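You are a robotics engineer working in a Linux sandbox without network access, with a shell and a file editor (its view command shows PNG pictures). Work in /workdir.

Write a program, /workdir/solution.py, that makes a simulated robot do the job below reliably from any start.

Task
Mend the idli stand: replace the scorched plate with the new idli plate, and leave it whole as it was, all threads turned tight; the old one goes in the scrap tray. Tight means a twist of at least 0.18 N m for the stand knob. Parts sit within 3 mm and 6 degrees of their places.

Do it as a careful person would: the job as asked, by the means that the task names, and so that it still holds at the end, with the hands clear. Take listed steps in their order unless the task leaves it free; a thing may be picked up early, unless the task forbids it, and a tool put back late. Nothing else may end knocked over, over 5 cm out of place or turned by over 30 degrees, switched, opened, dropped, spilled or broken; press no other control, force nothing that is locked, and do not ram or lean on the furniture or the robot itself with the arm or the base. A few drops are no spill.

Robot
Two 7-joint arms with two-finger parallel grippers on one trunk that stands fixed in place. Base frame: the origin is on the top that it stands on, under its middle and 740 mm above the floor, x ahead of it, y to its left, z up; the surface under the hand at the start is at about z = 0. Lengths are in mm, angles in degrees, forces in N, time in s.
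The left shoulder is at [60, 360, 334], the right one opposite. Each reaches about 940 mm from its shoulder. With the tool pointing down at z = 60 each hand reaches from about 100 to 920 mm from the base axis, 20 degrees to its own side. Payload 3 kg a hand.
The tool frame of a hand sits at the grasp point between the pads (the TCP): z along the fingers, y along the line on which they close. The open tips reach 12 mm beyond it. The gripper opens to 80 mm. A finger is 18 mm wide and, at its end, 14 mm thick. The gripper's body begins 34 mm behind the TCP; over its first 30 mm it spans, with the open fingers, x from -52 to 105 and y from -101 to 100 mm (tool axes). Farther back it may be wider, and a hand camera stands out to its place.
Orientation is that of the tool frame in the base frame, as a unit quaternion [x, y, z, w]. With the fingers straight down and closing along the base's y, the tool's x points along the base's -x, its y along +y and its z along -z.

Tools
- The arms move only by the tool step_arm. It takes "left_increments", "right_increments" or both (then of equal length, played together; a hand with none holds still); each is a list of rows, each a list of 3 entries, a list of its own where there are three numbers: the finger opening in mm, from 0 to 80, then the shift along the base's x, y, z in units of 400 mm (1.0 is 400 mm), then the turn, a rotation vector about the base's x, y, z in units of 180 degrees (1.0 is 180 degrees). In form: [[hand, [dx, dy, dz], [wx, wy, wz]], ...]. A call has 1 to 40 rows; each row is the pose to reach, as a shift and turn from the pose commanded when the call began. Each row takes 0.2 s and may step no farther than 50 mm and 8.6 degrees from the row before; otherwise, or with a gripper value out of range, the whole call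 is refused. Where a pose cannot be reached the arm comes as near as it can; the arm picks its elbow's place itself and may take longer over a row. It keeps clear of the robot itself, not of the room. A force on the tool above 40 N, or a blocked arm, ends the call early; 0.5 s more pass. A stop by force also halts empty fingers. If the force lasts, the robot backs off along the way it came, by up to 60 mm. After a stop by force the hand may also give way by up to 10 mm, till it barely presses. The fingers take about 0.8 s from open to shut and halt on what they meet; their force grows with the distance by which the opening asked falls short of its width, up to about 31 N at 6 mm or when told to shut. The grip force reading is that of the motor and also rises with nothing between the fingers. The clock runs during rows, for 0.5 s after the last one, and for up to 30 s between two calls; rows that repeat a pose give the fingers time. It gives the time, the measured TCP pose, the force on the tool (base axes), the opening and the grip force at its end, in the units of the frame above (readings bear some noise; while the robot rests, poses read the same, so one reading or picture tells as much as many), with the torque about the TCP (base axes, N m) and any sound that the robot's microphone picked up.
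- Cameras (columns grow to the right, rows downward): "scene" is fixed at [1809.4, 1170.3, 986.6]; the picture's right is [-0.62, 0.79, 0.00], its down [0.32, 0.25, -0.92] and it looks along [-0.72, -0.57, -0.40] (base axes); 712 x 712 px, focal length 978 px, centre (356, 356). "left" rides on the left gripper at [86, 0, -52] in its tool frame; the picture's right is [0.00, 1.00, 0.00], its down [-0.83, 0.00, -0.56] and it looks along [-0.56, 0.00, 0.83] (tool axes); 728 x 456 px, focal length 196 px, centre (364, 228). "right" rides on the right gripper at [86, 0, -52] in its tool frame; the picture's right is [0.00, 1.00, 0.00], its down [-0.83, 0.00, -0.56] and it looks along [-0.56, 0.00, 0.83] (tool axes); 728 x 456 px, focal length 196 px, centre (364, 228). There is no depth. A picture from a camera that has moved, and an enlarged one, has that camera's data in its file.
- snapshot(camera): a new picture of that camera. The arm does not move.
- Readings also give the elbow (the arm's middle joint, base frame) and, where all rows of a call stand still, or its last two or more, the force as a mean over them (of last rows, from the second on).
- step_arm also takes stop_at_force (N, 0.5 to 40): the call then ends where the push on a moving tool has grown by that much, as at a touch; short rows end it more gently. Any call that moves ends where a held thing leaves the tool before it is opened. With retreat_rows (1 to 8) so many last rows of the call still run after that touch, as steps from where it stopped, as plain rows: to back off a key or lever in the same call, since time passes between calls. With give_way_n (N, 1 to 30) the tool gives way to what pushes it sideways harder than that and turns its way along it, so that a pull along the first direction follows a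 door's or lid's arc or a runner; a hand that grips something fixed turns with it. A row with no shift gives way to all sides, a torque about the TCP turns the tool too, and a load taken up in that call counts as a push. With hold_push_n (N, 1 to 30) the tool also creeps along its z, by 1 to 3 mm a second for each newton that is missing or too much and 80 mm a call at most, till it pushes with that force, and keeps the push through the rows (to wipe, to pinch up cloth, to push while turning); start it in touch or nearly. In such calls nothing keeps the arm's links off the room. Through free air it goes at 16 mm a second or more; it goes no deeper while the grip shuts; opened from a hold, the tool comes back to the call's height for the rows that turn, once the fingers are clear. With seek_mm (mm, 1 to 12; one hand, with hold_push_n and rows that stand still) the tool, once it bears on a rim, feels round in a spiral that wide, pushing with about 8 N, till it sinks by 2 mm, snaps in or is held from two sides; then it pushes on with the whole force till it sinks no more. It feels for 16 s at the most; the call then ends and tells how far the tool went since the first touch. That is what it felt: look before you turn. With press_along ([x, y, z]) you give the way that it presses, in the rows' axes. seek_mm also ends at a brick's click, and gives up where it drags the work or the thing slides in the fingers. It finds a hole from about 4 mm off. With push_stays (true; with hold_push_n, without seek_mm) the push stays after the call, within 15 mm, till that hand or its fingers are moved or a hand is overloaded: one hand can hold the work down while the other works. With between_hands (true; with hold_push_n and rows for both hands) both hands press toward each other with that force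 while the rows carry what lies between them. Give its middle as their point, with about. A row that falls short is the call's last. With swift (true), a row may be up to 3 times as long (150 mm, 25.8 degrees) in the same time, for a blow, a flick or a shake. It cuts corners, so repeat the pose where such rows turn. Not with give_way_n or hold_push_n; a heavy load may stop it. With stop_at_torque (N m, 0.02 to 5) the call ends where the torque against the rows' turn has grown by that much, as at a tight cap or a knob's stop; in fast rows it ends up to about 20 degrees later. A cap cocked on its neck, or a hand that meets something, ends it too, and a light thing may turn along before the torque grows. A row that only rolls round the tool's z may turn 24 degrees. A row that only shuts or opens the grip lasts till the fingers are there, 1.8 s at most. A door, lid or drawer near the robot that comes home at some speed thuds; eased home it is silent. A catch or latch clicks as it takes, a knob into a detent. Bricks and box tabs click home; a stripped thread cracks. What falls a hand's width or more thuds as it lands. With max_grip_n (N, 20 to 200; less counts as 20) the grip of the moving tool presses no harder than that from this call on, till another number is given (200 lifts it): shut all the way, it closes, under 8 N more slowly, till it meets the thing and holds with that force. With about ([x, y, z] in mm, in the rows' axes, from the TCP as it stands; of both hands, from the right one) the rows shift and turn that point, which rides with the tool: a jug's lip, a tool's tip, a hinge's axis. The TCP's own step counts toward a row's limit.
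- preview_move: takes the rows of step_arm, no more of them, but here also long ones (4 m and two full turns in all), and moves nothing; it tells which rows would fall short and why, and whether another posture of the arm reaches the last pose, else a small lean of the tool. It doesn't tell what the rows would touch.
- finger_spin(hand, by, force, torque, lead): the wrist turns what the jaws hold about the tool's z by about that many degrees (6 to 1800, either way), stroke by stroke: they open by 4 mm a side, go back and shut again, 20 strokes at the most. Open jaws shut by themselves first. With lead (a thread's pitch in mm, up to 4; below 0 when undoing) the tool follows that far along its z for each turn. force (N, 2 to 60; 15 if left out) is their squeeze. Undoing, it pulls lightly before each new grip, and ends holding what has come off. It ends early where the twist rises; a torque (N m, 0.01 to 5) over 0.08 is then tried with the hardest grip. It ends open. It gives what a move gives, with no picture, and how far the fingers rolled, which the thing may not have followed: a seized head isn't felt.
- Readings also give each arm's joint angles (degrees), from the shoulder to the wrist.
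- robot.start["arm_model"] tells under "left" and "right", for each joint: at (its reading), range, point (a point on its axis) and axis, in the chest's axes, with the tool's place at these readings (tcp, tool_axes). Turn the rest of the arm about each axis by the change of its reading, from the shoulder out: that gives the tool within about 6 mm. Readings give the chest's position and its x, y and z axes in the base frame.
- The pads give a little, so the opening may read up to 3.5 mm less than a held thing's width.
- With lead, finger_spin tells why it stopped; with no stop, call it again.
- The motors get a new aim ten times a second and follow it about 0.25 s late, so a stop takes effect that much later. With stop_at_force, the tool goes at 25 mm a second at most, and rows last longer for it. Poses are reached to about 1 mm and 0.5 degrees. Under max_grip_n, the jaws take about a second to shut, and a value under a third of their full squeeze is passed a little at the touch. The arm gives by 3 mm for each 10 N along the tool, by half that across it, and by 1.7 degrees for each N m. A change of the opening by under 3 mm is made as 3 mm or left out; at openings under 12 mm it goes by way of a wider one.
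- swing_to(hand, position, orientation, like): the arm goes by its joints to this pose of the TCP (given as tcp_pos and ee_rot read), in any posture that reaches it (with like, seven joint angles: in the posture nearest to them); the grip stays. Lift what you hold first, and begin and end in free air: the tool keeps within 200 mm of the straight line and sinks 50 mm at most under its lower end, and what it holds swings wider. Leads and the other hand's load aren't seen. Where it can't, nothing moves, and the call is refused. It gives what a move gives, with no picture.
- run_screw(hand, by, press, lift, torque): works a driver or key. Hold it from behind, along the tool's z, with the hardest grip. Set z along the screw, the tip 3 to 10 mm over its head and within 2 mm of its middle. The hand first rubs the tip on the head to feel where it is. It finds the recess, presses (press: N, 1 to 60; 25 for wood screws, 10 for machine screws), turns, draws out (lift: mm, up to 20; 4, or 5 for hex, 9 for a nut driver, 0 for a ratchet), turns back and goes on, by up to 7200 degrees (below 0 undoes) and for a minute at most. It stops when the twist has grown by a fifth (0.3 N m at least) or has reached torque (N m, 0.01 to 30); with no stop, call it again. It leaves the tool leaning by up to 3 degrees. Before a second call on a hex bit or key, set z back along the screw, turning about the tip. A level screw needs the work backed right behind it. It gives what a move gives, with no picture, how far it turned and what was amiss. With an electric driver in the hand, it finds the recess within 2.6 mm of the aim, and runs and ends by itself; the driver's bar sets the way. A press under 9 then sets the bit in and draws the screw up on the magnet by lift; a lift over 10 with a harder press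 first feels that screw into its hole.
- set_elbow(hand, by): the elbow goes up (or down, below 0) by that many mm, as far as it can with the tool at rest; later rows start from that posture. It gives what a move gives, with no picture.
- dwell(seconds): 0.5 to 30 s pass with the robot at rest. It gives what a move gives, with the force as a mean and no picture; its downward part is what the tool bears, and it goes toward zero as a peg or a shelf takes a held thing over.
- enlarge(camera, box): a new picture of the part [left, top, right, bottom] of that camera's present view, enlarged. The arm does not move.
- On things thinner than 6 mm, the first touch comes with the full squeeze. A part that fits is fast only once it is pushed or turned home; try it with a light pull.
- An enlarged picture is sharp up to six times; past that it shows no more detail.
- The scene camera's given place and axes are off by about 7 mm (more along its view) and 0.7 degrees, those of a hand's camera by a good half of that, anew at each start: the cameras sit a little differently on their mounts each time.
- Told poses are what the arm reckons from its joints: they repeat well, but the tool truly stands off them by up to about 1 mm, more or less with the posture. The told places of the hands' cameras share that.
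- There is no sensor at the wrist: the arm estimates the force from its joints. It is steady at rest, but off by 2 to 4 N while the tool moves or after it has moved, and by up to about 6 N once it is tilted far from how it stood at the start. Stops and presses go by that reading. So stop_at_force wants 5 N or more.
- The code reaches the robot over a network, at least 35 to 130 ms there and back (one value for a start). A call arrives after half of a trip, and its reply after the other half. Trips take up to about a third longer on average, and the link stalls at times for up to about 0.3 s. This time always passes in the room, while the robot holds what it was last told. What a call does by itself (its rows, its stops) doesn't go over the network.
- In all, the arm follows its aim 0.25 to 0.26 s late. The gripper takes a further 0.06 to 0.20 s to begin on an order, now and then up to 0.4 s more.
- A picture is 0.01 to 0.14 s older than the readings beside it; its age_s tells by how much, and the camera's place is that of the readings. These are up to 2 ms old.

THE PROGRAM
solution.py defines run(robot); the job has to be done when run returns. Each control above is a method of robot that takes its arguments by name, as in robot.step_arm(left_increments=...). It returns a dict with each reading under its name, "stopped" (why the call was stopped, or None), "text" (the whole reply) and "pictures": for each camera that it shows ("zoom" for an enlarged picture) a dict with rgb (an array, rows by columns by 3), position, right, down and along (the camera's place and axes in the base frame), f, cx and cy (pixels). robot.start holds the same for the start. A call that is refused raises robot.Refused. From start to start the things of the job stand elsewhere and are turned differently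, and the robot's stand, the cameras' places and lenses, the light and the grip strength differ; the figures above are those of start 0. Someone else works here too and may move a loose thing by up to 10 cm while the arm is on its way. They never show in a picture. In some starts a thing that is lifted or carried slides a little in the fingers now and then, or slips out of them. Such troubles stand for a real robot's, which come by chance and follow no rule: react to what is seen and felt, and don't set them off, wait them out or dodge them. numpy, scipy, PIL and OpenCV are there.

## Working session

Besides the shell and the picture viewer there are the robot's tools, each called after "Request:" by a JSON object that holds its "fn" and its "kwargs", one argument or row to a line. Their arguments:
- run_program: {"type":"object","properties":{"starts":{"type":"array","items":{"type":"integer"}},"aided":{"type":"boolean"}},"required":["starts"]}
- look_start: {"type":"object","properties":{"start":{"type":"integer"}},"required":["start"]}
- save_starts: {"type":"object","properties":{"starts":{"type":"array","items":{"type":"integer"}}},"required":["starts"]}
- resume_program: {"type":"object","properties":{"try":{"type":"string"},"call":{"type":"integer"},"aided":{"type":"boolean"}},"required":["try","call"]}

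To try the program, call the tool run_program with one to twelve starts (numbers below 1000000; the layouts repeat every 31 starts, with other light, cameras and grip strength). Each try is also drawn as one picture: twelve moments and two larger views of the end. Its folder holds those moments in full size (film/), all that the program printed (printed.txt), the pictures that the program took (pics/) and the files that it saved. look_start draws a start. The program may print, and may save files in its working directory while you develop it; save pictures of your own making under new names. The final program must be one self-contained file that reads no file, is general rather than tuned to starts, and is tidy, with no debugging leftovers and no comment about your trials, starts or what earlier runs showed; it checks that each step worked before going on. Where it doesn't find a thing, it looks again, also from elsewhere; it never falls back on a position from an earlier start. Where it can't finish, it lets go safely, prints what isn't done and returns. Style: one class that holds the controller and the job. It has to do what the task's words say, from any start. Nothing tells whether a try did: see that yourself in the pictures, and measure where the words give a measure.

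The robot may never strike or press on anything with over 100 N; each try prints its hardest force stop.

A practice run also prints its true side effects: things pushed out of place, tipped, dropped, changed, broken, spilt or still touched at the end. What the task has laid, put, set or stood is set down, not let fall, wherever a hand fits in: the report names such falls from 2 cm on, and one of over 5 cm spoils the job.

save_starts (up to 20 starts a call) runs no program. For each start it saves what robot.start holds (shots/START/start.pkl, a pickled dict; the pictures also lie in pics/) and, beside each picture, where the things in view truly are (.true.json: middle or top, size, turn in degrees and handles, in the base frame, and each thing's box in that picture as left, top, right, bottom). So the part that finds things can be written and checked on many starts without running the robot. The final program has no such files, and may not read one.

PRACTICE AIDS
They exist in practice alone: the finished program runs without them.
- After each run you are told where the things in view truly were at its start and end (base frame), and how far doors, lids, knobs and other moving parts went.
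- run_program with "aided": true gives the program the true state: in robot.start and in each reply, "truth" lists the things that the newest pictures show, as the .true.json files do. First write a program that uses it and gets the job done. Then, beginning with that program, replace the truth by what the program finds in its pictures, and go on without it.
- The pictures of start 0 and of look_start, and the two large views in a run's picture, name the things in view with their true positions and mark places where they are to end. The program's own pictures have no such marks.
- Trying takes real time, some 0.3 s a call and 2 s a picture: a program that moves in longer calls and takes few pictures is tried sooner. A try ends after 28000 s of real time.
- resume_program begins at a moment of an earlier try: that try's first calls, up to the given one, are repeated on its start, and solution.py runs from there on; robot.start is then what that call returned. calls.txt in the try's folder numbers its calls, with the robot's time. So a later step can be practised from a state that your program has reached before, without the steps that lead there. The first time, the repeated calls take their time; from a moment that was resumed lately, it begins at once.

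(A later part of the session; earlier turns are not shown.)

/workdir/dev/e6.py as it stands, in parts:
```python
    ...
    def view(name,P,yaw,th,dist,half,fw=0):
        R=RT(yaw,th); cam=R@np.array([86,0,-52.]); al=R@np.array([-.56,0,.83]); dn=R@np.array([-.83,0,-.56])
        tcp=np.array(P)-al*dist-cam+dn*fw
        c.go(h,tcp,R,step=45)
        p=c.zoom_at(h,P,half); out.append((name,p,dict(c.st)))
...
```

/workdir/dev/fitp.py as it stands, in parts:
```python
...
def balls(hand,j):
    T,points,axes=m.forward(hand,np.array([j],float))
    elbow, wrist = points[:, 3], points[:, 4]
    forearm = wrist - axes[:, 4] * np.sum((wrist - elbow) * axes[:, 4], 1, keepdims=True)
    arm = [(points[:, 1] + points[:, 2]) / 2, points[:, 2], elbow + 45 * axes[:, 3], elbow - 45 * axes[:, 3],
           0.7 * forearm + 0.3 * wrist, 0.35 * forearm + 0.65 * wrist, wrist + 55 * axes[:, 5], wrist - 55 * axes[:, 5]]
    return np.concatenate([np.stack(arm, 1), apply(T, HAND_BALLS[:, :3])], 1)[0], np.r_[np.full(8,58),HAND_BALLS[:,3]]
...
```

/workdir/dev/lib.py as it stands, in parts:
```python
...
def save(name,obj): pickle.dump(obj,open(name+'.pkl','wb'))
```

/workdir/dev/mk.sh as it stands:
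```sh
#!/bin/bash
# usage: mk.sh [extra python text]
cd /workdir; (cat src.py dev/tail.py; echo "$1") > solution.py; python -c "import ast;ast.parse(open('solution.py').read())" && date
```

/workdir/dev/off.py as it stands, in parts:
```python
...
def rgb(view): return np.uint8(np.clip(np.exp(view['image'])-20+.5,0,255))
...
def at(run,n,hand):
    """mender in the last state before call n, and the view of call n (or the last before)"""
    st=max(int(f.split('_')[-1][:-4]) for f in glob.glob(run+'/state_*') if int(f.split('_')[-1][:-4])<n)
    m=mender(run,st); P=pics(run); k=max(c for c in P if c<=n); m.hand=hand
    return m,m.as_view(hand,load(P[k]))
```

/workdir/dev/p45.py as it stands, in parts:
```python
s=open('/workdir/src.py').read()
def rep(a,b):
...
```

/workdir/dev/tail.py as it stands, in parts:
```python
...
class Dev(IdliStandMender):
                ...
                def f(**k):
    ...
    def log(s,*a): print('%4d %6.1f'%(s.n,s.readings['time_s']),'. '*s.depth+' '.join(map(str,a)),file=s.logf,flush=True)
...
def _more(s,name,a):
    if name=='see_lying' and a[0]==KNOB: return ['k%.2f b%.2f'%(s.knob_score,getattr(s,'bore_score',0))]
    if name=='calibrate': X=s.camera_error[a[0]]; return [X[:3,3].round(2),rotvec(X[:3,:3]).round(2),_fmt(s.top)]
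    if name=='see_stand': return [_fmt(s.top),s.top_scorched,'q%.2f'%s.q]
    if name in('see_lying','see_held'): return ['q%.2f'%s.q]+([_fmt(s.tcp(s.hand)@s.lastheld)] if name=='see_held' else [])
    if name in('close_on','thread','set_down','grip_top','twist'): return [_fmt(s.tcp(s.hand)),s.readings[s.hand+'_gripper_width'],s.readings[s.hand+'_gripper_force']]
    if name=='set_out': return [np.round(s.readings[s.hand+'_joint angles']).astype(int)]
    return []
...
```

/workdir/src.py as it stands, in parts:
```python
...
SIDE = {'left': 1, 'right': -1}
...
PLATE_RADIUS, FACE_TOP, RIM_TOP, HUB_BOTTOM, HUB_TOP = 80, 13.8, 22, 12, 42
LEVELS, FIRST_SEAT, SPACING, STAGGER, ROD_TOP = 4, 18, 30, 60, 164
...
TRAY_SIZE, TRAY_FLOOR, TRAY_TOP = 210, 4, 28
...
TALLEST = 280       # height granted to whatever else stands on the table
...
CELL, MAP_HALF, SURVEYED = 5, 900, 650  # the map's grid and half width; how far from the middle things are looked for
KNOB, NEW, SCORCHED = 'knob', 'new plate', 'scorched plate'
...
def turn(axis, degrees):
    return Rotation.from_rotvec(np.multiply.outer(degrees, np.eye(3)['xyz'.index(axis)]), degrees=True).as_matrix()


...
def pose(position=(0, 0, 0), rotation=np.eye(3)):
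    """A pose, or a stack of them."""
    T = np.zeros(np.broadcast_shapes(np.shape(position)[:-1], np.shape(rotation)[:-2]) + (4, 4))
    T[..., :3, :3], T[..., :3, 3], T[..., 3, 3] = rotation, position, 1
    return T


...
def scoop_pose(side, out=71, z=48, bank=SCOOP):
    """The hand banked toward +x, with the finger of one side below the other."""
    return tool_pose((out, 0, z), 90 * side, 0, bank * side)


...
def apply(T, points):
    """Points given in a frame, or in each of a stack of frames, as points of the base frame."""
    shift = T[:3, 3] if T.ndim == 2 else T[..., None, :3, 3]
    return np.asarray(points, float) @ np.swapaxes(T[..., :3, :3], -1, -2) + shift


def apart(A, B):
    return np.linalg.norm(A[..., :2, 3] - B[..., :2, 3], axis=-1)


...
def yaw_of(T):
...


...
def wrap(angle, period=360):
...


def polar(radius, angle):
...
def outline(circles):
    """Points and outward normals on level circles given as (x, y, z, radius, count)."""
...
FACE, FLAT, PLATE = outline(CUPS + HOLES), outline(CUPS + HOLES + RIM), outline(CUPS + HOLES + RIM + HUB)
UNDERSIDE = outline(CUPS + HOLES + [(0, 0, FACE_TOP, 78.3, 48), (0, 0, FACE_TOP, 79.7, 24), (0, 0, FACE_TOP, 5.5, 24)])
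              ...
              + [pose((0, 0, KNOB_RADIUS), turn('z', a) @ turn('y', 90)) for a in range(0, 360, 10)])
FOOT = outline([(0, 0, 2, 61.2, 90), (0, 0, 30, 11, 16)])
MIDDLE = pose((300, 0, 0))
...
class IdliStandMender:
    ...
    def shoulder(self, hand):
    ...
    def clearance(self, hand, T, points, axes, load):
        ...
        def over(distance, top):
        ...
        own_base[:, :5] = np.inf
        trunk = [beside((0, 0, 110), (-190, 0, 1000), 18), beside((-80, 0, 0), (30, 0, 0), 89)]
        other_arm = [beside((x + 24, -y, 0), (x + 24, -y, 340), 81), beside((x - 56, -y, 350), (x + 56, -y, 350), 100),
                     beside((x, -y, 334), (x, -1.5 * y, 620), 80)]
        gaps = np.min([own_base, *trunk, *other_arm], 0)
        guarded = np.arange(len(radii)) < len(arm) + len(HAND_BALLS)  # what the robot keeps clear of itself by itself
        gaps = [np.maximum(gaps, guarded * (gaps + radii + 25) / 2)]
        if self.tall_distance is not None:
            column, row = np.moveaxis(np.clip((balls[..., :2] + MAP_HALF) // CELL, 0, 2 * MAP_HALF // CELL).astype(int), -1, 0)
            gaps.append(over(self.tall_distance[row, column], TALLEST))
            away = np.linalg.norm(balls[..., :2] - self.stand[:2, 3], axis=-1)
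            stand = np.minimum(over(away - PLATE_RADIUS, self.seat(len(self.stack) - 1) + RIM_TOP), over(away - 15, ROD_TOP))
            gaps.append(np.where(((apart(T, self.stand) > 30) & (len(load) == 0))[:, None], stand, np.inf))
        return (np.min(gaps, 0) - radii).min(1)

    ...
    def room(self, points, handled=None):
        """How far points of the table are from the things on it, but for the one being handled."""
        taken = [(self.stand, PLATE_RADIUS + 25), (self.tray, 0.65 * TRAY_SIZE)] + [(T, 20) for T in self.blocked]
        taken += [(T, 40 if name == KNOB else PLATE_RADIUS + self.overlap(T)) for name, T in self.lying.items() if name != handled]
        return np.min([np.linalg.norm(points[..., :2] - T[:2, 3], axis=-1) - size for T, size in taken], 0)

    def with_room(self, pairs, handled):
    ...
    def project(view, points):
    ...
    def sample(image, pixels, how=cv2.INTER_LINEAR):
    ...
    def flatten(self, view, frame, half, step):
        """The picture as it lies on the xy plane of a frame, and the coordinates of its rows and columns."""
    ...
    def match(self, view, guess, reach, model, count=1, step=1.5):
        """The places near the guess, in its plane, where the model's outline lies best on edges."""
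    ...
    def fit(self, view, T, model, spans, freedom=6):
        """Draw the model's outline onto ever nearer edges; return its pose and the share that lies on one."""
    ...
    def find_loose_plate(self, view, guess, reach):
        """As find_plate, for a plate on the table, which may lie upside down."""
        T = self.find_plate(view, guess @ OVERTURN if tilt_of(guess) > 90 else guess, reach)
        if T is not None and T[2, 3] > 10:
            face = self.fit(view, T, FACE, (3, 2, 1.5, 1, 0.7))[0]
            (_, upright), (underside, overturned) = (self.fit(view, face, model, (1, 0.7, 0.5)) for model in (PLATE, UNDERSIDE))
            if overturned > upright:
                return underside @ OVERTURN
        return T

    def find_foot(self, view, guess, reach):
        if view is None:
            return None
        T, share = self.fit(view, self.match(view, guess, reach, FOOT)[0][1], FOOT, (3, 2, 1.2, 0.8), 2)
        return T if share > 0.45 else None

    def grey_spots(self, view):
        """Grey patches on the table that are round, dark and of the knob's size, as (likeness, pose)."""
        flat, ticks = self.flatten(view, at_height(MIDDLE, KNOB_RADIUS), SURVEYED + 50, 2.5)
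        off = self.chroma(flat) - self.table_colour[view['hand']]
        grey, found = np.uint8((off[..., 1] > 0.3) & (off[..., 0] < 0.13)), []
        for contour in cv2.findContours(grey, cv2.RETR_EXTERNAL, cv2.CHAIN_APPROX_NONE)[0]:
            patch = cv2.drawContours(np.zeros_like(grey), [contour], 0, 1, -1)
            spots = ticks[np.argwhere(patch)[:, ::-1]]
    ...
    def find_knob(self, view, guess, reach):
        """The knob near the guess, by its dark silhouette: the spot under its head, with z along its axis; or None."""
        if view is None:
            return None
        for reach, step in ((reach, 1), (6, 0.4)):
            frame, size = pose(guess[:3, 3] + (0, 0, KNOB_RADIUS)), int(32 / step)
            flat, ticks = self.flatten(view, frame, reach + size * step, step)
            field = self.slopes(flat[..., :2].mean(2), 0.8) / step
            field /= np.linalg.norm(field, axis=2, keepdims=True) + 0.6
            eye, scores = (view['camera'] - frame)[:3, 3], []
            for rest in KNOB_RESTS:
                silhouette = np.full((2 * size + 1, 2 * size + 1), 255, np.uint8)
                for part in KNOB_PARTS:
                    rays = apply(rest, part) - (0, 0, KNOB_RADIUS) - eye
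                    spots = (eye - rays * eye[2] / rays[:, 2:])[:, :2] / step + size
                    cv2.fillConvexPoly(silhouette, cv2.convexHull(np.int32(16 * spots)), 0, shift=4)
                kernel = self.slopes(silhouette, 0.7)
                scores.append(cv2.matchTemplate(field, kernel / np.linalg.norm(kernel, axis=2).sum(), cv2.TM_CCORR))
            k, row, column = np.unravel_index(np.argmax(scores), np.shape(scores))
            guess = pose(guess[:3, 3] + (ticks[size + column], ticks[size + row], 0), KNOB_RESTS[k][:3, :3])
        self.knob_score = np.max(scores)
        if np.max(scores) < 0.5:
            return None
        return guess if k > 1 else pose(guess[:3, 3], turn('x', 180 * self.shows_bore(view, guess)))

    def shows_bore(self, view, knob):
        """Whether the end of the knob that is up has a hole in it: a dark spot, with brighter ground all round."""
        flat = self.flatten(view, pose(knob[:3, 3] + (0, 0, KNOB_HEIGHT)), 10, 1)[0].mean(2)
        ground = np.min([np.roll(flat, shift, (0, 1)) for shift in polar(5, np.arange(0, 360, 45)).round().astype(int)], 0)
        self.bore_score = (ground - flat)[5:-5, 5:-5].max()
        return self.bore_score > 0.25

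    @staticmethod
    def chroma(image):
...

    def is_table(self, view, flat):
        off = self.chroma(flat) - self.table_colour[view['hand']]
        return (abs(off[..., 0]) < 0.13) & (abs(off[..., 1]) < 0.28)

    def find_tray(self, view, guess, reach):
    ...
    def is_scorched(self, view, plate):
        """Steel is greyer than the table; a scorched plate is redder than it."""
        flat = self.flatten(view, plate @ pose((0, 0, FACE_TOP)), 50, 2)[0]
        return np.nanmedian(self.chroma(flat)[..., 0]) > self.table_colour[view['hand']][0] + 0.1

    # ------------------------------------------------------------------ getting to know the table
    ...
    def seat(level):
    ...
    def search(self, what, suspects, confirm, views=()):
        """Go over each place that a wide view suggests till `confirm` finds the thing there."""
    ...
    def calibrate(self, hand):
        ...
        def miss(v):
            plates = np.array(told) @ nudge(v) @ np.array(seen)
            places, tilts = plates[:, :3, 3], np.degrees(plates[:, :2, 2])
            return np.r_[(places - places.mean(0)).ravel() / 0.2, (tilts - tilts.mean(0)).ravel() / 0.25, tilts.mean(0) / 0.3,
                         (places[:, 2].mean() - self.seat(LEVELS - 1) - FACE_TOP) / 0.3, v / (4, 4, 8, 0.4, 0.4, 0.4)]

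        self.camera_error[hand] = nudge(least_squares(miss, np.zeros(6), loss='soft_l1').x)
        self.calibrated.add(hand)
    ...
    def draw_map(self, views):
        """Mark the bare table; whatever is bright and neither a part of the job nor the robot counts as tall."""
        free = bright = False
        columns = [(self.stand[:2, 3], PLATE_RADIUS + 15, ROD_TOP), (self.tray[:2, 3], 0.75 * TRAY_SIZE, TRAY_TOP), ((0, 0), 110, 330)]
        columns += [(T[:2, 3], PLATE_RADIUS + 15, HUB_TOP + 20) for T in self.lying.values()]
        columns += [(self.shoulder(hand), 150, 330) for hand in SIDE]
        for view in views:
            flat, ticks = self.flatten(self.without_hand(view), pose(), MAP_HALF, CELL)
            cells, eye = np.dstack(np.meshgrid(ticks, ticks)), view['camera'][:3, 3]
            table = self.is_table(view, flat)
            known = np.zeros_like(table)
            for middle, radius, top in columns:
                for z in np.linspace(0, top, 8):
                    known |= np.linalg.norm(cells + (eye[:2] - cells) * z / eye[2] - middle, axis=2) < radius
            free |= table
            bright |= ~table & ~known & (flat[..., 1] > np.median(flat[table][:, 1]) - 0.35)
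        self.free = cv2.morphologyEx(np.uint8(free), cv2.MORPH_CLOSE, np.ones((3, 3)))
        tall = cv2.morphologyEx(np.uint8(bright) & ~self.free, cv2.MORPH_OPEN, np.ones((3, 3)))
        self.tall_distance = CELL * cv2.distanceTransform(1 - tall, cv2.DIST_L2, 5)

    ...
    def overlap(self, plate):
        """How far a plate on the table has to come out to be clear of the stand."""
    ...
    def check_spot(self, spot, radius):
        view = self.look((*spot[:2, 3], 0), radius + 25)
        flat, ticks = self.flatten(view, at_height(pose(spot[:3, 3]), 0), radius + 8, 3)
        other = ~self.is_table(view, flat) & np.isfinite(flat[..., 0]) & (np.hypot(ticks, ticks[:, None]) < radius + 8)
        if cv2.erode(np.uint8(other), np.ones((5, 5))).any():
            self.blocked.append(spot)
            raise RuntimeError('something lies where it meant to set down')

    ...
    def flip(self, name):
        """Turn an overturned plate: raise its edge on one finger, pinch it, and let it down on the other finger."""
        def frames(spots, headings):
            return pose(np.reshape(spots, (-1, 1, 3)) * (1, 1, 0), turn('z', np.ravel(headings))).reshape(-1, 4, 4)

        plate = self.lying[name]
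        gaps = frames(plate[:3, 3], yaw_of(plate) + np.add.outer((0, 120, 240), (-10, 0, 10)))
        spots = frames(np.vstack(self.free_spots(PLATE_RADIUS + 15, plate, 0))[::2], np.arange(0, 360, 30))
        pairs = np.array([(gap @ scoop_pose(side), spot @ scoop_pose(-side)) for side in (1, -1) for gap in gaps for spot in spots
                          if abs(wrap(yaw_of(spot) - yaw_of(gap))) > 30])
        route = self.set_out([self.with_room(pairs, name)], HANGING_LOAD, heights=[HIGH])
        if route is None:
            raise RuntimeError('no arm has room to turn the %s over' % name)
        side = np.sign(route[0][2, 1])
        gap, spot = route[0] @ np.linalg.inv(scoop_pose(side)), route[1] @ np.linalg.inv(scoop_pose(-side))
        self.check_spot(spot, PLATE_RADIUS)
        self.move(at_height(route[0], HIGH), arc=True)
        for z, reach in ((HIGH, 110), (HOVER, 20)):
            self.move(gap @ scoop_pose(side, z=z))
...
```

View /tmp/m1.png

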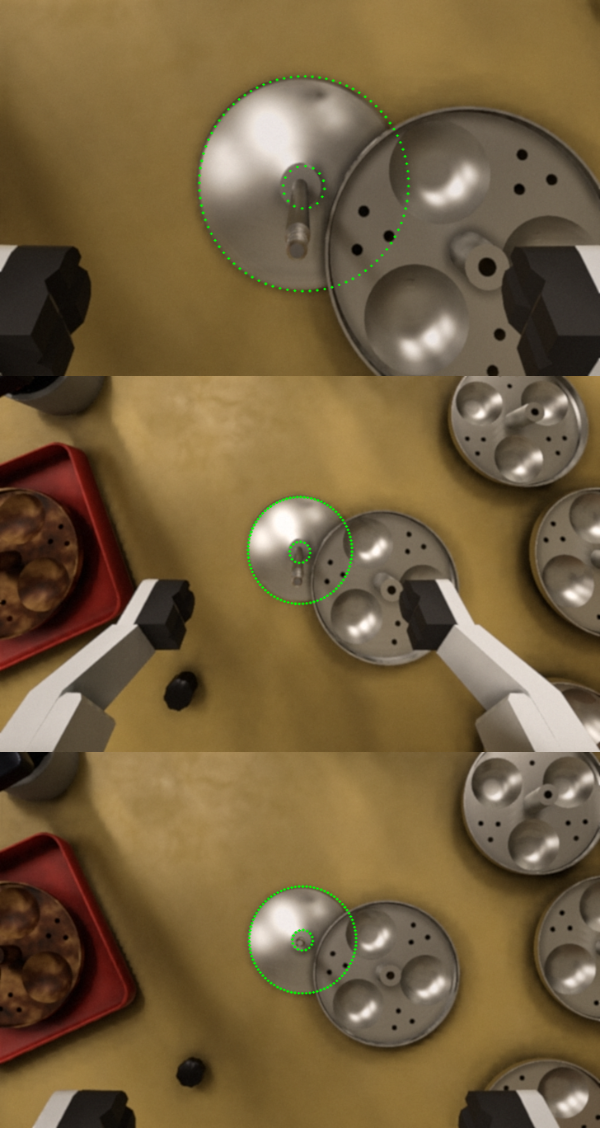

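```bash
cd /workdir; cat > /tmp/a.py <<'E'
import sys; sys.path.insert(0,'/workdir/dev')
from off import *
from multiprocessing import Pool
def one(run):
    out=[];last=None
    try:
      for l in open(run+'/log.txt'):
        g=re.search(r'^\s*(\d+) .*see_stand (\w) -> (\d) <(\S+) (\S+) (\S+) y(\S+) t\S+> (\w+)',l)
        if not g or g[3]=='0': continue
        key=(g[2],g[3],g[8])
        if key==last: continue
        last=key
        h={'l':'left','r':'right'}[g[2]]
        m,v=at(run,int(g[1]),h)
        if h not in m.table_colour: continue
        T=pose([float(g[i]) for i in (4,5,6)],turn('z',float(g[7])))
        flat=m.flatten(v,T@pose((0,0,FACE_TOP)),50,2)[0]
        c=np.nanmedian(m.chroma(flat).reshape(-1,2),0)
        out.append((g[8],c[0]-m.table_colour[h][0],c[0],c[1]-m.table_colour[h][1],c[0]-c[1]))
    except Exception as e: return run,out
    return run,out
runs=sorted(glob.glob('/workdir/runs/04[2-6]*'))
with Pool(8) as p:
    for run,out in p.imap(one,runs):
        a=np.array([o[1:] for o in out if o[0]=='False']); b=np.array([o[1:] for o in out if o[0]=='True'])
        if len(a) and len(b): print(run[-12:],'steel max %.2f'%a[:,0].max(),'scorched min %.2f'%b[:,0].min(),'| r-b %.2f %.2f'%(a[:,3].max(),b[:,3].min()))
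E
python /tmp/a.py
```

```text
044_start102 steel max -0.11 scorched min 0.20 | r-b 0.16 0.72
044_start106 steel max -0.09 scorched min 0.19 | r-b 0.17 0.69
044_start112 steel max -0.10 scorched min 0.19 | r-b 0.15 0.69
044_start119 steel max -0.11 scorched min 0.19 | r-b 0.23 0.75
044_start121 steel max -0.09 scorched min 0.19 | r-b 0.18 0.62
044_start123 steel max -0.11 scorched min 0.19 | r-b 0.20 0.76
044_start128 steel max -0.09 scorched min 0.19 | r-b 0.19 0.71
/044_start90 steel max -0.10 scorched min 0.19 | r-b 0.24 0.75
/044_start94 steel max -0.10 scorched min 0.20 | r-b 0.28 0.78
/044_start97 steel max -0.10 scorched min 0.19 | r-b 0.23 0.67
/044_start99 steel max -0.11 scorched min 0.20 | r-b 0.18 0.76
045_start100 steel max -0.10 scorched min 0.20 | r-b 0.26 0.82
045_start101 steel max -0.09 scorched min 0.20 | r-b 0.23 0.77
045_start103 steel max -0.09 scorched min 0.19 | r-b 0.10 0.62
045_start104 steel max -0.09 scorched min 0.20 | r-b 0.14 0.68
045_start108 steel max -0.10 scorched min 0.20 | r-b 0.18 0.74
045_start110 steel max -0.09 scorched min 0.21 | r-b 0.31 0.82
045_start111 steel max -0.06 scorched min 0.22 | r-b 0.19 0.73
045_start114 steel max -0.09 scorched min 0.21 | r-b 0.29 0.67
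045_start115 steel max -0.09 scorched min 0.20 | r-b 0.21 0.71
/045_start93 steel max -0.04 scorched min 0.26 | r-b 0.15 0.72
/045_start95 steel max -0.08 scorched min 0.20 | r-b 0.19 0.72
/045_start98 steel max -0.08 scorched min 0.20 | r-b 0.23 0.75
046_start108 steel max -0.10 scorched min 0.20 | r-b 0.23 0.70
046_start110 steel max -0.09 scorched min 0.21 | r-b 0.31 0.83
046_start124 steel max -0.05 scorched min 0.24 | r-b 0.13 0.69
046_start125 steel max -0.09 scorched min 0.20 | r-b 0.17 0.71
046_start126 steel max 0.04 scorched min 0.28 | r-b 0.27 0.81
046_start131 steel max -0.09 scorched min 0.20 | r-b 0.28 0.74
046_start137 steel max -0.09 scorched min 0.20 | r-b 0.27 0.82
046_start139 steel max -0.09 scorched min 0.20 | r-b 0.27 0.75
046_start141 steel max -0.06 scorched min 0.24 | r-b 0.34 0.76
046_start144 steel max -0.10 scorched min 0.19 | r-b 0.18 0.71
046_start152 steel max -0.10 scorched min 0.19 | r-b 0.26 0.78
046_start154 steel max -0.11 scorched min 0.18 | r-b 0.21 0.76
```

```bash
cd /workdir; sed -i 's/c\[0\]-c\[1\]))/(c-m.table_colour[h])@[1,-1]))/' /tmp/a.py; python /tmp/a.py | awk '{print $(NF-1),$NF}' | sort -n | tr '\n' ';'
```

```text
-0.50 0.05;-0.50 0.07;-0.48 0.05;-0.48 0.07;-0.48 0.10;-0.48 0.10;-0.47 0.09;-0.46 0.05;-0.46 0.05;-0.46 0.08;-0.46 0.08;-0.45 0.06;-0.45 0.06;-0.44 0.07;-0.43 0.07;-0.43 0.07;-0.43 0.09;-0.43 0.09;-0.42 0.08;-0.42 0.08;-0.42 0.09;-0.42 0.10;-0.41 0.10;-0.41 0.11;-0.41 0.12;-0.41 0.12;-0.40 0.11;-0.40 0.11;-0.40 0.12;-0.39 0.13;-0.39 0.13;-0.38 0.20;-0.36 0.18;-0.35 0.22;-0.26 0.24;
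```

```bash
cd /workdir; cp src.py dev/src_v8.py; cat > dev/p46.py <<'E'
s=open('/workdir/src.py').read()
def rep(a,b):
    global s
    assert s.count(a)==1,(s.count(a),a)
    s=s.replace(a,b)
rep('''        """Steel is greyer than the table; a scorched plate is redder than it."""
        flat = self.flatten(view, plate @ pose((0, 0, FACE_TOP)), 50, 2)[0]
        return np.nanmedian(self.chroma(flat)[..., 0]) > self.table_colour[view['hand']][0] + 0.1
''','''        """Steel is much greyer than the table; a scorched plate is at least as warm in colour."""
        flat = self.flatten(view, plate @ pose((0, 0, FACE_TOP)), 50, 2)[0]
        return np.nanmedian((self.chroma(flat) - self.table_colour[view['hand']]) @ [1, -1]) > -0.09
''')
rep('''    def is_table(self, view, flat):
        off = self.chroma(flat) - self.table_colour[view['hand']]
        return (abs(off[..., 0]) < 0.13) & (abs(off[..., 1]) < 0.28)
''','''    def is_table(self, view, flat, redder=0.13):
        off = self.chroma(flat) - self.table_colour[view['hand']]
        return (off[..., 0] > -0.13) & (off[..., 0] < redder) & (abs(off[..., 1]) < 0.28)
''')
rep('''other = ~self.is_table(view, flat) & np''','''other = ~self.is_table(view, flat, 0.25) & np''')
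rep('''    def find_foot(self, view, guess, reach):
        if view is None:
            return None
        T, share = self.fit(view, self.match(view, guess, reach, FOOT)[0][1], FOOT, (3, 2, 1.2, 0.8), 2)
        return T if share > 0.45 else None
''','''    def find_foot(self, view, guess, reach):
        """The pose of the bare stand, by the part of its outline that no loose plate covers; or None."""
        if view is None:
            return None
        T = self.match(view, guess, reach, FOOT)[0][1]
        shown = np.ones(len(FOOT[0]), bool)
        for name, other in self.lying.items():
            shown &= (name == KNOB) | (apart(pose(apply(T, FOOT[0])), other) > PLATE_RADIUS + 3)
        if shown.mean() < 0.45:
            return None
        T, share = self.fit(view, T, [part[shown] for part in FOOT], (3, 2, 1.2, 0.8), 2)
        return T if share > 0.45 else None
''')
rep('''        self.knob_score = np.max(scores)
''','')
rep('''        self.bore_score = (ground - flat)[5:-5, 5:-5].max()
        return self.bore_score > 0.25
''','''        return (ground - flat)[5:-5, 5:-5].max() > 0.25
''')
open('/workdir/src.py','w').write(s)
t=open('/workdir/dev/tail.py').read()
t=t.replace("""    if name=='see_lying' and a[0]==KNOB: return ['k%.2f b%.2f'%(s.knob_score,getattr(s,'bore_score',0))]\n""","")
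open('/workdir/dev/tail.py','w').write(t)
E
python dev/p46.py; cat > /tmp/a.py <<'E'
import sys; sys.path.insert(0,'/workdir/dev')
from off import *
from multiprocessing import Pool
def one(run):
    out=[]
    truth=None
    for l in open(run+'/log.txt'):
        t=re.search(r'stand foot \[(\S+), (\S+), ',l)
        if t: truth=np.array([float(t[1]),float(t[2])])
        g=re.search(r'^\s*(\d+) .*see_stand (\w) -> (0|None) <(\S+) (\S+) (\S+) y(\S+) t\S+> (\w+) q(\S+)',l)
        if not g: continue
        h={'l':'left','r':'right'}[g[2]]
        m,v=at(run,int(g[1]),h)
        q=[]; f=m.fit
        m.fit=lambda *a:(lambda r:(q.append(r[1]),r)[1])(f(*a))
        T=m.find_foot(v,pose((float(g[4]),float(g[5]),0)),12)
        out.append('%s:%s q%s->%.2f e%s->%s'%(g[1],g[3],g[9],q[-1] if q else 0,np.round(np.linalg.norm([float(g[4]),float(g[5])]-truth),1),None if T is None else np.round(np.linalg.norm(T[:2,3]-truth),1)))
    return run,out
runs=sorted(glob.glob('/workdir/runs/04[4-6]*'))
with Pool(8) as p:
    for run,out in p.imap(one,runs): print(run[-12:],' | '.join(out))
E
python /tmp/a.py
```

```text
044_start102 366:0 q0.56->0.57 e1.0->1.0
044_start106 410:0 q0.52->0.73 e0.7->1.4
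044_start112 364:0 q0.54->0.54 e1.0->1.0
044_start119 377:0 q0.71->0.72 e0.7->0.7
044_start121 404:0 q0.53->0.57 e1.4->1.4
044_start123 367:0 q0.56->0.57 e0.6->0.3 | 392:0 q0.90->0.90 e1.0->1.0 | 406:0 q0.56->0.56 e0.5->0.5 | 421:0 q0.84->0.84 e0.8->0.8 | 432:0 q0.58->0.60 e0.5->0.5
044_start128 362:0 q0.84->0.84 e0.1->0.2
/044_start90 412:None q0.09->0.51 e0.5->2.6 | 413:0 q0.65->0.76 e0.3->0.4
/044_start94 358:None q0.07->0.51 e0.5->2.4 | 359:0 q0.56->0.57 e0.6->2.9 | 384:None q0.14->0.40 e0.6->None | 389:None q0.14->0.00 e0.6->None | 392:None q0.14->0.00 e0.6->None | 395:None q0.11->0.00 e0.6->None | 403:None q0.15->0.00 e0.6->None | 406:None q0.16->0.00 e0.6->None | 409:None q0.18->0.00 e0.6->None | 417:None q0.12->0.26 e0.6->None | 420:None q0.10->0.00 e0.6->None | 423:0 q0.57->0.57 e0.2->0.2 | 434:None q0.07->0.41 e0.2->None | 435:0 q0.51->0.59 e2.5->2.5
/044_start95 
/044_start97 361:0 q0.78->0.80 e1.8->1.9
/044_start99 376:0 q0.75->0.75 e1.0->1.0
045_start100 369:None q0.08->0.48 e0.2->1.3 | 370:0 q0.71->0.78 e1.0->1.1
045_start101 364:None q0.09->0.42 e0.8->None | 365:0 q0.75->0.75 e1.6->1.6
045_start103 389:0 q0.78->0.77 e1.4->1.5 | 414:0 q0.79->0.80 e1.7->1.7 | 425:0 q0.67->0.68 e1.6->1.6
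045_start104 356:0 q0.62->0.62 e3.8->3.8 | 406:0 q0.77->0.44 e0.8->None
045_start108 370:None q0.13->0.00 e1.3->None | 375:None q0.14->0.00 e1.3->None | 378:None q0.19->0.00 e1.3->None | 386:None q0.13->0.00 e1.3->None | 389:None q0.12->0.00 e1.3->None | 397:None q0.18->0.00 e1.3->None
045_start110 377:None q0.11->0.52 e0.8->0.5 | 378:0 q0.71->0.82 e1.1->1.0
045_start111 372:0 q0.71->0.72 e0.2->0.3
045_start114 366:0 q0.75->0.63 e1.0->2.7
045_start115 358:0 q0.46->0.47 e1.3->1.3 | 370:0 q0.73->0.74 e0.9->0.9 | 376:0 q0.46->0.53 e0.7->1.6
/045_start93 358:0 q0.77->0.77 e0.4->0.5 | 381:0 q0.91->0.91 e0.4->0.5 | 398:0 q0.74->0.75 e0.4->0.4
/045_start95 368:0 q0.59->0.74 e0.5->0.5
/045_start98 362:0 q0.75->0.75 e1.5->1.6
046_start108 369:0 q0.47->0.63 e0.6->0.6
046_start110 373:0 q0.45->0.50 e0.8->2.3 | 397:0 q0.82->0.82 e1.4->1.4 | 408:0 q0.46->0.55 e0.8->0.8
046_start124 359:0 q0.87->0.84 e1.0->1.0
046_start125 359:None q0.08->0.45 e1.5->2.4 | 360:0 q0.47->0.62 e3.0->3.1
046_start126 431:0 q0.71->0.87 e0.9->0.9
046_start131 361:0 q0.55->0.57 e0.6->0.6
046_start137 125:None q0.25->0.09 e0.3->None | 424:0 q0.76->0.76 e0.5->0.5 | 519:None q0.15->0.08 e1.0->None
046_start139 375:None q0.11->0.49 e0.5->2.1 | 376:None q0.11->0.45 e0.5->None | 385:0 q0.47->0.59 e1.6->1.6 | 391:None q0.09->0.49 e1.6->2.1 | 392:0 q0.45->0.56 e2.1->2.1
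046_start141 397:None q0.05->0.43 e1.4->None | 398:0 q0.67->0.76 e1.2->1.2
046_start144 367:None q0.06->0.41 e0.6->None | 368:0 q0.68->0.72 e0.9->0.9
046_start152 359:0 q0.62->0.55 e1.3->2.4
046_start154 368:0 q0.80->0.76 e0.9->1.0
```

```bash
cd /workdir; cat > /tmp/a.py <<'E'
import sys; sys.path.insert(0,'/workdir/dev')
from off import *
from PIL import Image
ims=[]
for run,n in (('044_start90',412),('044_start94',358),('045_start100',369),('045_start101',364),('045_start114',366),('046_start125',359),('046_start141',397),('046_start152',359),('046_start124',359),('045_start104',356)):
    run='/workdir/runs/'+run
    prev=None
    for l in open(run+'/log.txt'):
        g=re.search(r'^\s*(\d+) .*see_stand (\w) -> (\d|None) <(\S+) (\S+) (\S+) y(\S+) t\S+> (\w+) q(\S+)',l)
        if g and int(g[1])==n: h={'l':'left','r':'right'}[g[2]]; break
        if g and g[3]=='1': prev=np.array([float(g[4]),float(g[5])])
    m,v=at(run,n,h)
    r,a=np.meshgrid(np.arange(52,70,.25),np.arange(0,360,.5),indexing='ij')
    P=np.dstack([prev+polar(r,a),2+0*r])
    im=m.sample(v['image'],m.project(v,P),cv2.INTER_CUBIC)
    im=np.uint8(np.clip(np.nan_to_num(np.exp(im))-20,0,255)); im[37,::8]=(0,255,0)
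    print(run[-12:],(v['camera'][:3,3]-[*prev,0]).round())
    ims.append(np.hstack([im,cv2.resize(rgb(v),(115,72))])); ims.append(np.zeros((3,835,3),np.uint8))
Image.fromarray(np.vstack(ims)).save('/tmp/m1.png')
E
python /tmp/a.py
```

```text
/044_start90 [-14. -26. 311.]
/044_start94 [-27.  12. 316.]
045_start100 [-25.  19. 309.]
045_start101 [-28. -13. 324.]
045_start114 [ -4.  24. 314.]
046_start125 [-28.  11. 314.]
046_start141 [  2. -27. 309.]
046_start152 [-15. -30. 312.]
046_start124 [ 27.   6. 316.]
045_start104 [  2.  -4. 473.]
```

View /tmp/m1.png

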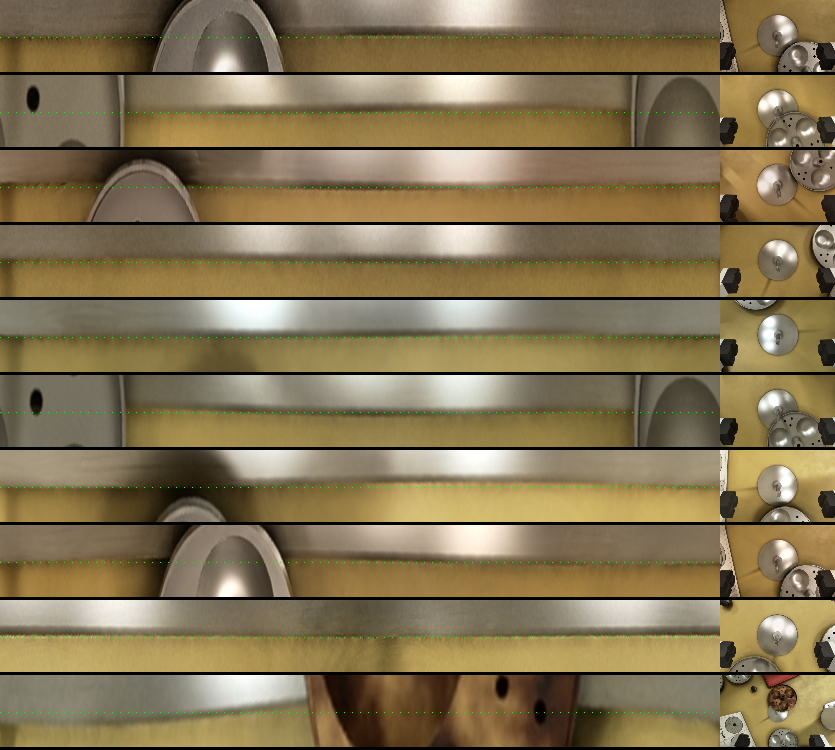

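```bash
cd /workdir; cat > /tmp/a.py <<'E'
import sys; sys.path.insert(0,'/workdir/dev')
from off import *
from multiprocessing import Pool
def one(run):
    out=[]
    truth=None; cnt=None
    for l in open(run+'/log.txt'):
        t=re.search(r'stand foot \[(\S+), (\S+), ',l)
        if t: truth=np.array([float(t[1]),float(t[2])])
        g=re.search(r'^\s*(\d+) .*see_stand (\w) -> (\d|None) <(\S+) (\S+) (\S+) y(\S+) t\S+> (\w+) q(\S+)',l)
        if not g or truth is None: continue
        h={'l':'left','r':'right'}[g[2]]
        pos=g[3]=='0' or g[3]=='None' and float(g[6])<25
        if not pos and (g[3]==cnt or g[3]=='None'): continue
        cnt=g[3]
        m,v=at(run,int(g[1]),h)
        T=m.match(v,pose((float(g[4]),float(g[5]),0)),12,FOOT)[0][1]
        row=[]
        for R,chroma,hub in ((61.2,0,1),(60,1,0),(60.5,1,0),(61,1,0)):
            M=outline([(0,0,2,R,90)]+[(0,0,30,11,16)]*hub)
            shown=np.ones(len(M[0]),bool)
            for name,other in m.lying.items(): shown&=(name==KNOB)|(apart(pose(apply(T,M[0])),other)>83)
            if shown.mean()<.3: row+=[0,0]; continue
            vv=dict(v,image=m.chroma(v['image'])) if chroma else v
            T2,q=m.fit(vv,T,[p[shown] for p in M],(3,2,1.2,.8) if not chroma else (3,2,1.5),2)
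            row+=[q,np.linalg.norm(T2[:2,3]-truth)]
        out.append((run[-12:]+':'+g[1],pos,row))
    return out
runs=[r for r in sorted(glob.glob('/workdir/runs/04[4-6]*')) if r[-12:] not in('045_start108',)]
with Pool(8) as p: R=sum(p.map(one,runs),[])
A=np.array([r[2] for r in R if r[1]]); B=np.array([r[2] for r in R if not r[1]])
np.set_printoptions(precision=2,suppress=True,linewidth=200)
print(len(A),len(B)); print(np.percentile(A,[5,15,25,50,75,90],axis=0)); print(np.percentile(B[:,::2],[50,90,99,100],axis=0))
for r in R:
    if r[1] and (r[2][4]<.7 or r[2][5]>1.8): print(r[0],np.array(r[2]))
E
python /tmp/a.py
```

```text
71 275
[[0.   0.32 0.   0.16 0.   0.13 0.   0.25]
 [0.41 0.51 0.53 0.35 0.77 0.37 0.55 0.52]
 [0.48 0.83 0.58 0.59 0.94 0.53 0.63 0.67]
 [0.57 1.44 0.74 0.9  0.99 0.8  0.74 1.09]
 [0.75 2.39 0.82 1.39 1.   1.46 0.94 1.55]
 [0.82 3.76 0.93 4.7  1.   4.07 1.   3.74]]
[[0.09 0.   0.   0.  ]
 [0.16 0.19 0.19 0.21]
 [0.22 0.24 0.26 0.29]
 [0.25 0.3  0.33 0.31]]
044_start112:364 [0.54 1.01 0.78 2.3  1.   1.92 0.8  1.5 ]
/044_start94:384 [0.4  2.62 0.64 0.09 0.66 0.66 0.56 1.26]
/044_start94:389 [ 0.   16.84  0.   16.84  0.   16.84  0.   16.84]
/044_start94:392 [ 0.   12.27  0.   12.27  0.   12.27  0.   12.27]
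/044_start94:395 [ 0.   16.84  0.   16.84  0.   16.84  0.   16.84]
/044_start94:403 [ 0.   16.84  0.   16.84  0.   16.84  0.   16.84]
/044_start94:406 [ 0.   16.84  0.   16.84  0.   16.84  0.   16.84]
/044_start94:409 [ 0.   16.84  0.   16.84  0.   16.84  0.   16.84]
/044_start94:417 [0.26 2.78 0.36 1.   0.4  1.52 0.29 1.9 ]
/044_start94:420 [ 0.   16.84  0.   16.84  0.   16.84  0.   16.84]
/044_start94:423 [0.57 0.18 0.57 0.21 0.68 0.61 0.61 1.15]
/044_start97:361 [0.8  1.88 0.87 2.13 1.   2.02 0.68 1.58]
045_start103:414 [0.8  1.68 0.58 2.48 0.99 1.99 0.92 1.82]
045_start104:356 [0.62 3.76 0.61 4.7  0.71 4.07 0.59 3.74]
/045_start98:362 [0.75 1.57 0.76 1.76 0.99 1.99 0.73 2.25]
046_start141:397 [0.43 2.24 0.79 2.19 1.   1.92 0.75 2.17]
046_start141:398 [0.76 1.18 0.97 2.15 1.   2.06 0.58 2.17]
```

```bash
cd /workdir; cat > dev/p47.py <<'E'
s=open('/workdir/src.py').read()
def rep(a,b):
    global s
    assert s.count(a)==1,(s.count(a),a)
    s=s.replace(a,b)
rep('FOOT = outline([(0, 0, 2, 61.2, 90), (0, 0, 30, 11, 16)])','FOOT = outline([(0, 0, 2, 60.5, 90)])')
rep('''        """The pose of the bare stand, by the part of its outline that no loose plate covers; or None."""
        if view is None:
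            return None
        T = self.match''','''        """The pose of the bare stand, by the change of colour round it where no loose plate covers that; or None."""
        if view is None:
            return None
        view = dict(view, image=self.chroma(view['image']))
        T = self.match''')
rep('''FOOT], (3, 2, 1.2, 0.8), 2)
        return T if share > 0.45 else None''','''FOOT], (3, 2, 1.5), 2)
        return T if share > 0.55 else None''')
open('/workdir/src.py','w').write(s)
E
python dev/p47.py; cat > /tmp/a.py <<'E'
import sys; sys.path.insert(0,'/workdir/dev')
from off import *
from multiprocessing import Pool
def one(run):
    out=[]
    truth=None; cnt=None
    for l in open(run+'/log.txt'):
        t=re.search(r'stand foot \[(\S+), (\S+), ',l)
        if t: truth=np.array([float(t[1]),float(t[2])])
        g=re.search(r'^\s*(\d+) .*see_stand (\w) -> (\d|None) <(\S+) (\S+) (\S+) y(\S+) t\S+> (\w+) q(\S+)',l)
        if not g or truth is None: continue
        h={'l':'left','r':'right'}[g[2]]
        pos=g[3]=='0' or g[3]=='None' and float(g[6])<25
        if not pos and (g[3]==cnt or g[3]=='None'): continue
        cnt=g[3]
        m,v=at(run,int(g[1]),h)
        row=[]
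        for reach in (12,120):
            q=[]; f=IdliStandMender.fit
            m.fit=lambda *a:(lambda r:(q.append(r[1]),r)[1])(f(m,*a))
            T=m.find_foot(v,pose((float(g[4]),float(g[5]),0)),reach)
            row+=[q[-1] if q else 0,-1 if T is None else np.linalg.norm(T[:2,3]-truth)]
        out.append((run[-12:]+':'+g[1],pos,row))
    return out
runs=[r for r in sorted(glob.glob('/workdir/runs/04[4-6]*')) if r[-12:] not in('045_start108',)]
with Pool(8) as p: R=sum(p.map(one,runs),[])
A=np.array([r[2] for r in R if r[1]]); B=np.array([r[2] for r in R if not r[1]])
np.set_printoptions(precision=2,suppress=True,linewidth=200)
print(len(A),len(B)); print(np.percentile(A,[5,15,25,50,75,90],axis=0)); print(np.percentile(B[:,::2],[50,90,99,100],axis=0))
for r in R:
    if r[1] and (min(r[2][::2])<.7 or max(r[2][1::2])>2.2) or not r[1] and max(r[2][::2])>.45: print(r[0],r[1],np.array(r[2]))
E
python /tmp/a.py
```

```text
71 275
[[ 0.   -1.    0.   -1.  ]
 [ 0.77  0.07  0.77  0.07]
 [ 0.94  0.36  0.94  0.36]
 [ 0.99  0.66  0.99  0.66]
 [ 1.    1.    1.    1.  ]
 [ 1.    1.77  1.    1.77]]
[[0.   0.26]
 [0.22 0.34]
 [0.29 0.43]
 [0.32 0.5 ]]
/044_start94:384 True [0.66 0.66 0.66 0.66]
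/044_start94:389 True [ 0.  -1.   0.1 -1. ]
/044_start94:392 True [ 0.   -1.    0.18 -1.  ]
/044_start94:395 True [ 0 -1  0 -1]
/044_start94:403 True [ 0 -1  0 -1]
/044_start94:406 True [ 0 -1  0 -1]
/044_start94:409 True [ 0 -1  0 -1]
/044_start94:417 True [ 0.4 -1.   0.4 -1. ]
/044_start94:420 True [ 0 -1  0 -1]
/044_start94:423 True [0.68 0.61 0.68 0.61]
045_start104:356 True [0.71 4.07 0.71 4.07]
/045_start98:331 False [ 0.27 -1.    0.46 -1.  ]
046_start125:328 False [ 0.26 -1.    0.5  -1.  ]
```

```bash
cd /workdir; python - <<'E'
import re,ast
s=open('src.py').read()
names=set()
t=ast.parse(s)
for n in t.body:
    if isinstance(n,ast.Assign):
        for x in ast.walk(n.targets[0]):
            if isinstance(x,ast.Name): names.add(x.id)
    elif isinstance(n,ast.FunctionDef): names.add(n.name)
    elif isinstance(n,ast.ClassDef):
        names|={m.name for m in n.body if isinstance(m,ast.FunctionDef)}
names|=set(re.findall(r'self\.(\w+) =',s))
print([n for n in names if len(re.findall(r'\b%s\b'%n,s))<2])
print(sorted((len(l),i+1) for i,l in enumerate(s.split('\n')) if len(l)>125)[::-1])
E
python -m pyflakes src.py 2>&1 | head; dev/mk.sh
```

```text
['__init__', 'run']
[(135, 876), (131, 475), (130, 1145), (128, 608), (127, 396), (126, 857)]
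python3.13: No module named pyflakes
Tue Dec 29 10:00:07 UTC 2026
```

```bash
cd /workdir; cat > dev/p48.py <<'E'
s=open('/workdir/src.py').read()
def rep(a,b):
    global s
    assert s.count(a)==1,(s.count(a),a)
    s=s.replace(a,b)
rep('''        columns = [(self.stand[:2, 3], PLATE_RADIUS + 15, ROD_TOP), (self.tray[:2, 3], 0.75 * TRAY_SIZE, TRAY_TOP), ((0, 0), 110, 330)]
''','''        columns = [(self.stand[:2, 3], PLATE_RADIUS + 15, ROD_TOP), (self.tray[:2, 3], 0.75 * TRAY_SIZE, TRAY_TOP)]
''')
rep('''        columns += [(self.shoulder(hand), 150, 330) for hand in SIDE]
''','''        columns += [((0, 0), 110, 330)] + [(self.shoulder(hand), 150, 330) for hand in SIDE]
''')
rep('''        taken += [(T, 40 if name == KNOB else PLATE_RADIUS + self.overlap(T)) for name, T in self.lying.items() if name != handled]
''','''        taken += [(T, 40 if name == KNOB else PLATE_RADIUS + self.overlap(T))
                  for name, T in self.lying.items() if name != handled]
''')
rep('''        pairs = np.array([(gap @ scoop_pose(side), spot @ scoop_pose(-side)) for side in (1, -1) for gap in gaps for spot in spots
                          if abs(wrap(yaw_of(spot) - yaw_of(gap))) > 30])
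''','''        pairs = np.array([(gap @ scoop_pose(side), spot @ scoop_pose(-side)) for side in (1, -1)
                          for gap in gaps for spot in spots if abs(wrap(yaw_of(spot) - yaw_of(gap))) > 30])
''')
rep('''            (_, upright), (underside, overturned) = (self.fit(view, face, model, (1, 0.7, 0.5)) for model in (PLATE, UNDERSIDE))
            if overturned > upright:
''','''            underside, share = self.fit(view, face, UNDERSIDE, (1, 0.7, 0.5))
            if share > self.fit(view, face, PLATE, (1, 0.7, 0.5))[1]:
''')
rep('''            column, row = np.moveaxis(np.clip((balls[..., :2] + MAP_HALF) // CELL, 0, 2 * MAP_HALF // CELL).astype(int), -1, 0)
            gaps.append(over(self.tall_distance[row, column], TALLEST))
''','''            cell = np.clip((balls[..., :2] + MAP_HALF) // CELL, 0, 2 * MAP_HALF // CELL).astype(int)
            gaps.append(over(self.tall_distance[cell[..., 1], cell[..., 0]], TALLEST))
''')
rep('''            return np.r_[(places - places.mean(0)).ravel() / 0.2, (tilts - tilts.mean(0)).ravel() / 0.25, tilts.mean(0) / 0.3,
                         (places[:, 2].mean() - self.seat(LEVELS - 1) - FACE_TOP) / 0.3, v / (4, 4, 8, 0.4, 0.4, 0.4)]
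''','''            return np.r_[(places - places.mean(0)).ravel() / 0.2, (tilts - tilts.mean(0)).ravel() / 0.25,
                         (places[:, 2].mean() - self.seat(LEVELS - 1) - FACE_TOP) / 0.3, tilts.mean(0) / 0.3,
                         v / (4, 4, 8, 0.4, 0.4, 0.4)]
''')
open('/workdir/src.py','w').write(s)
E
python dev/p48.py; dev/mk.sh
```

```text
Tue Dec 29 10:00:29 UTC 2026
```

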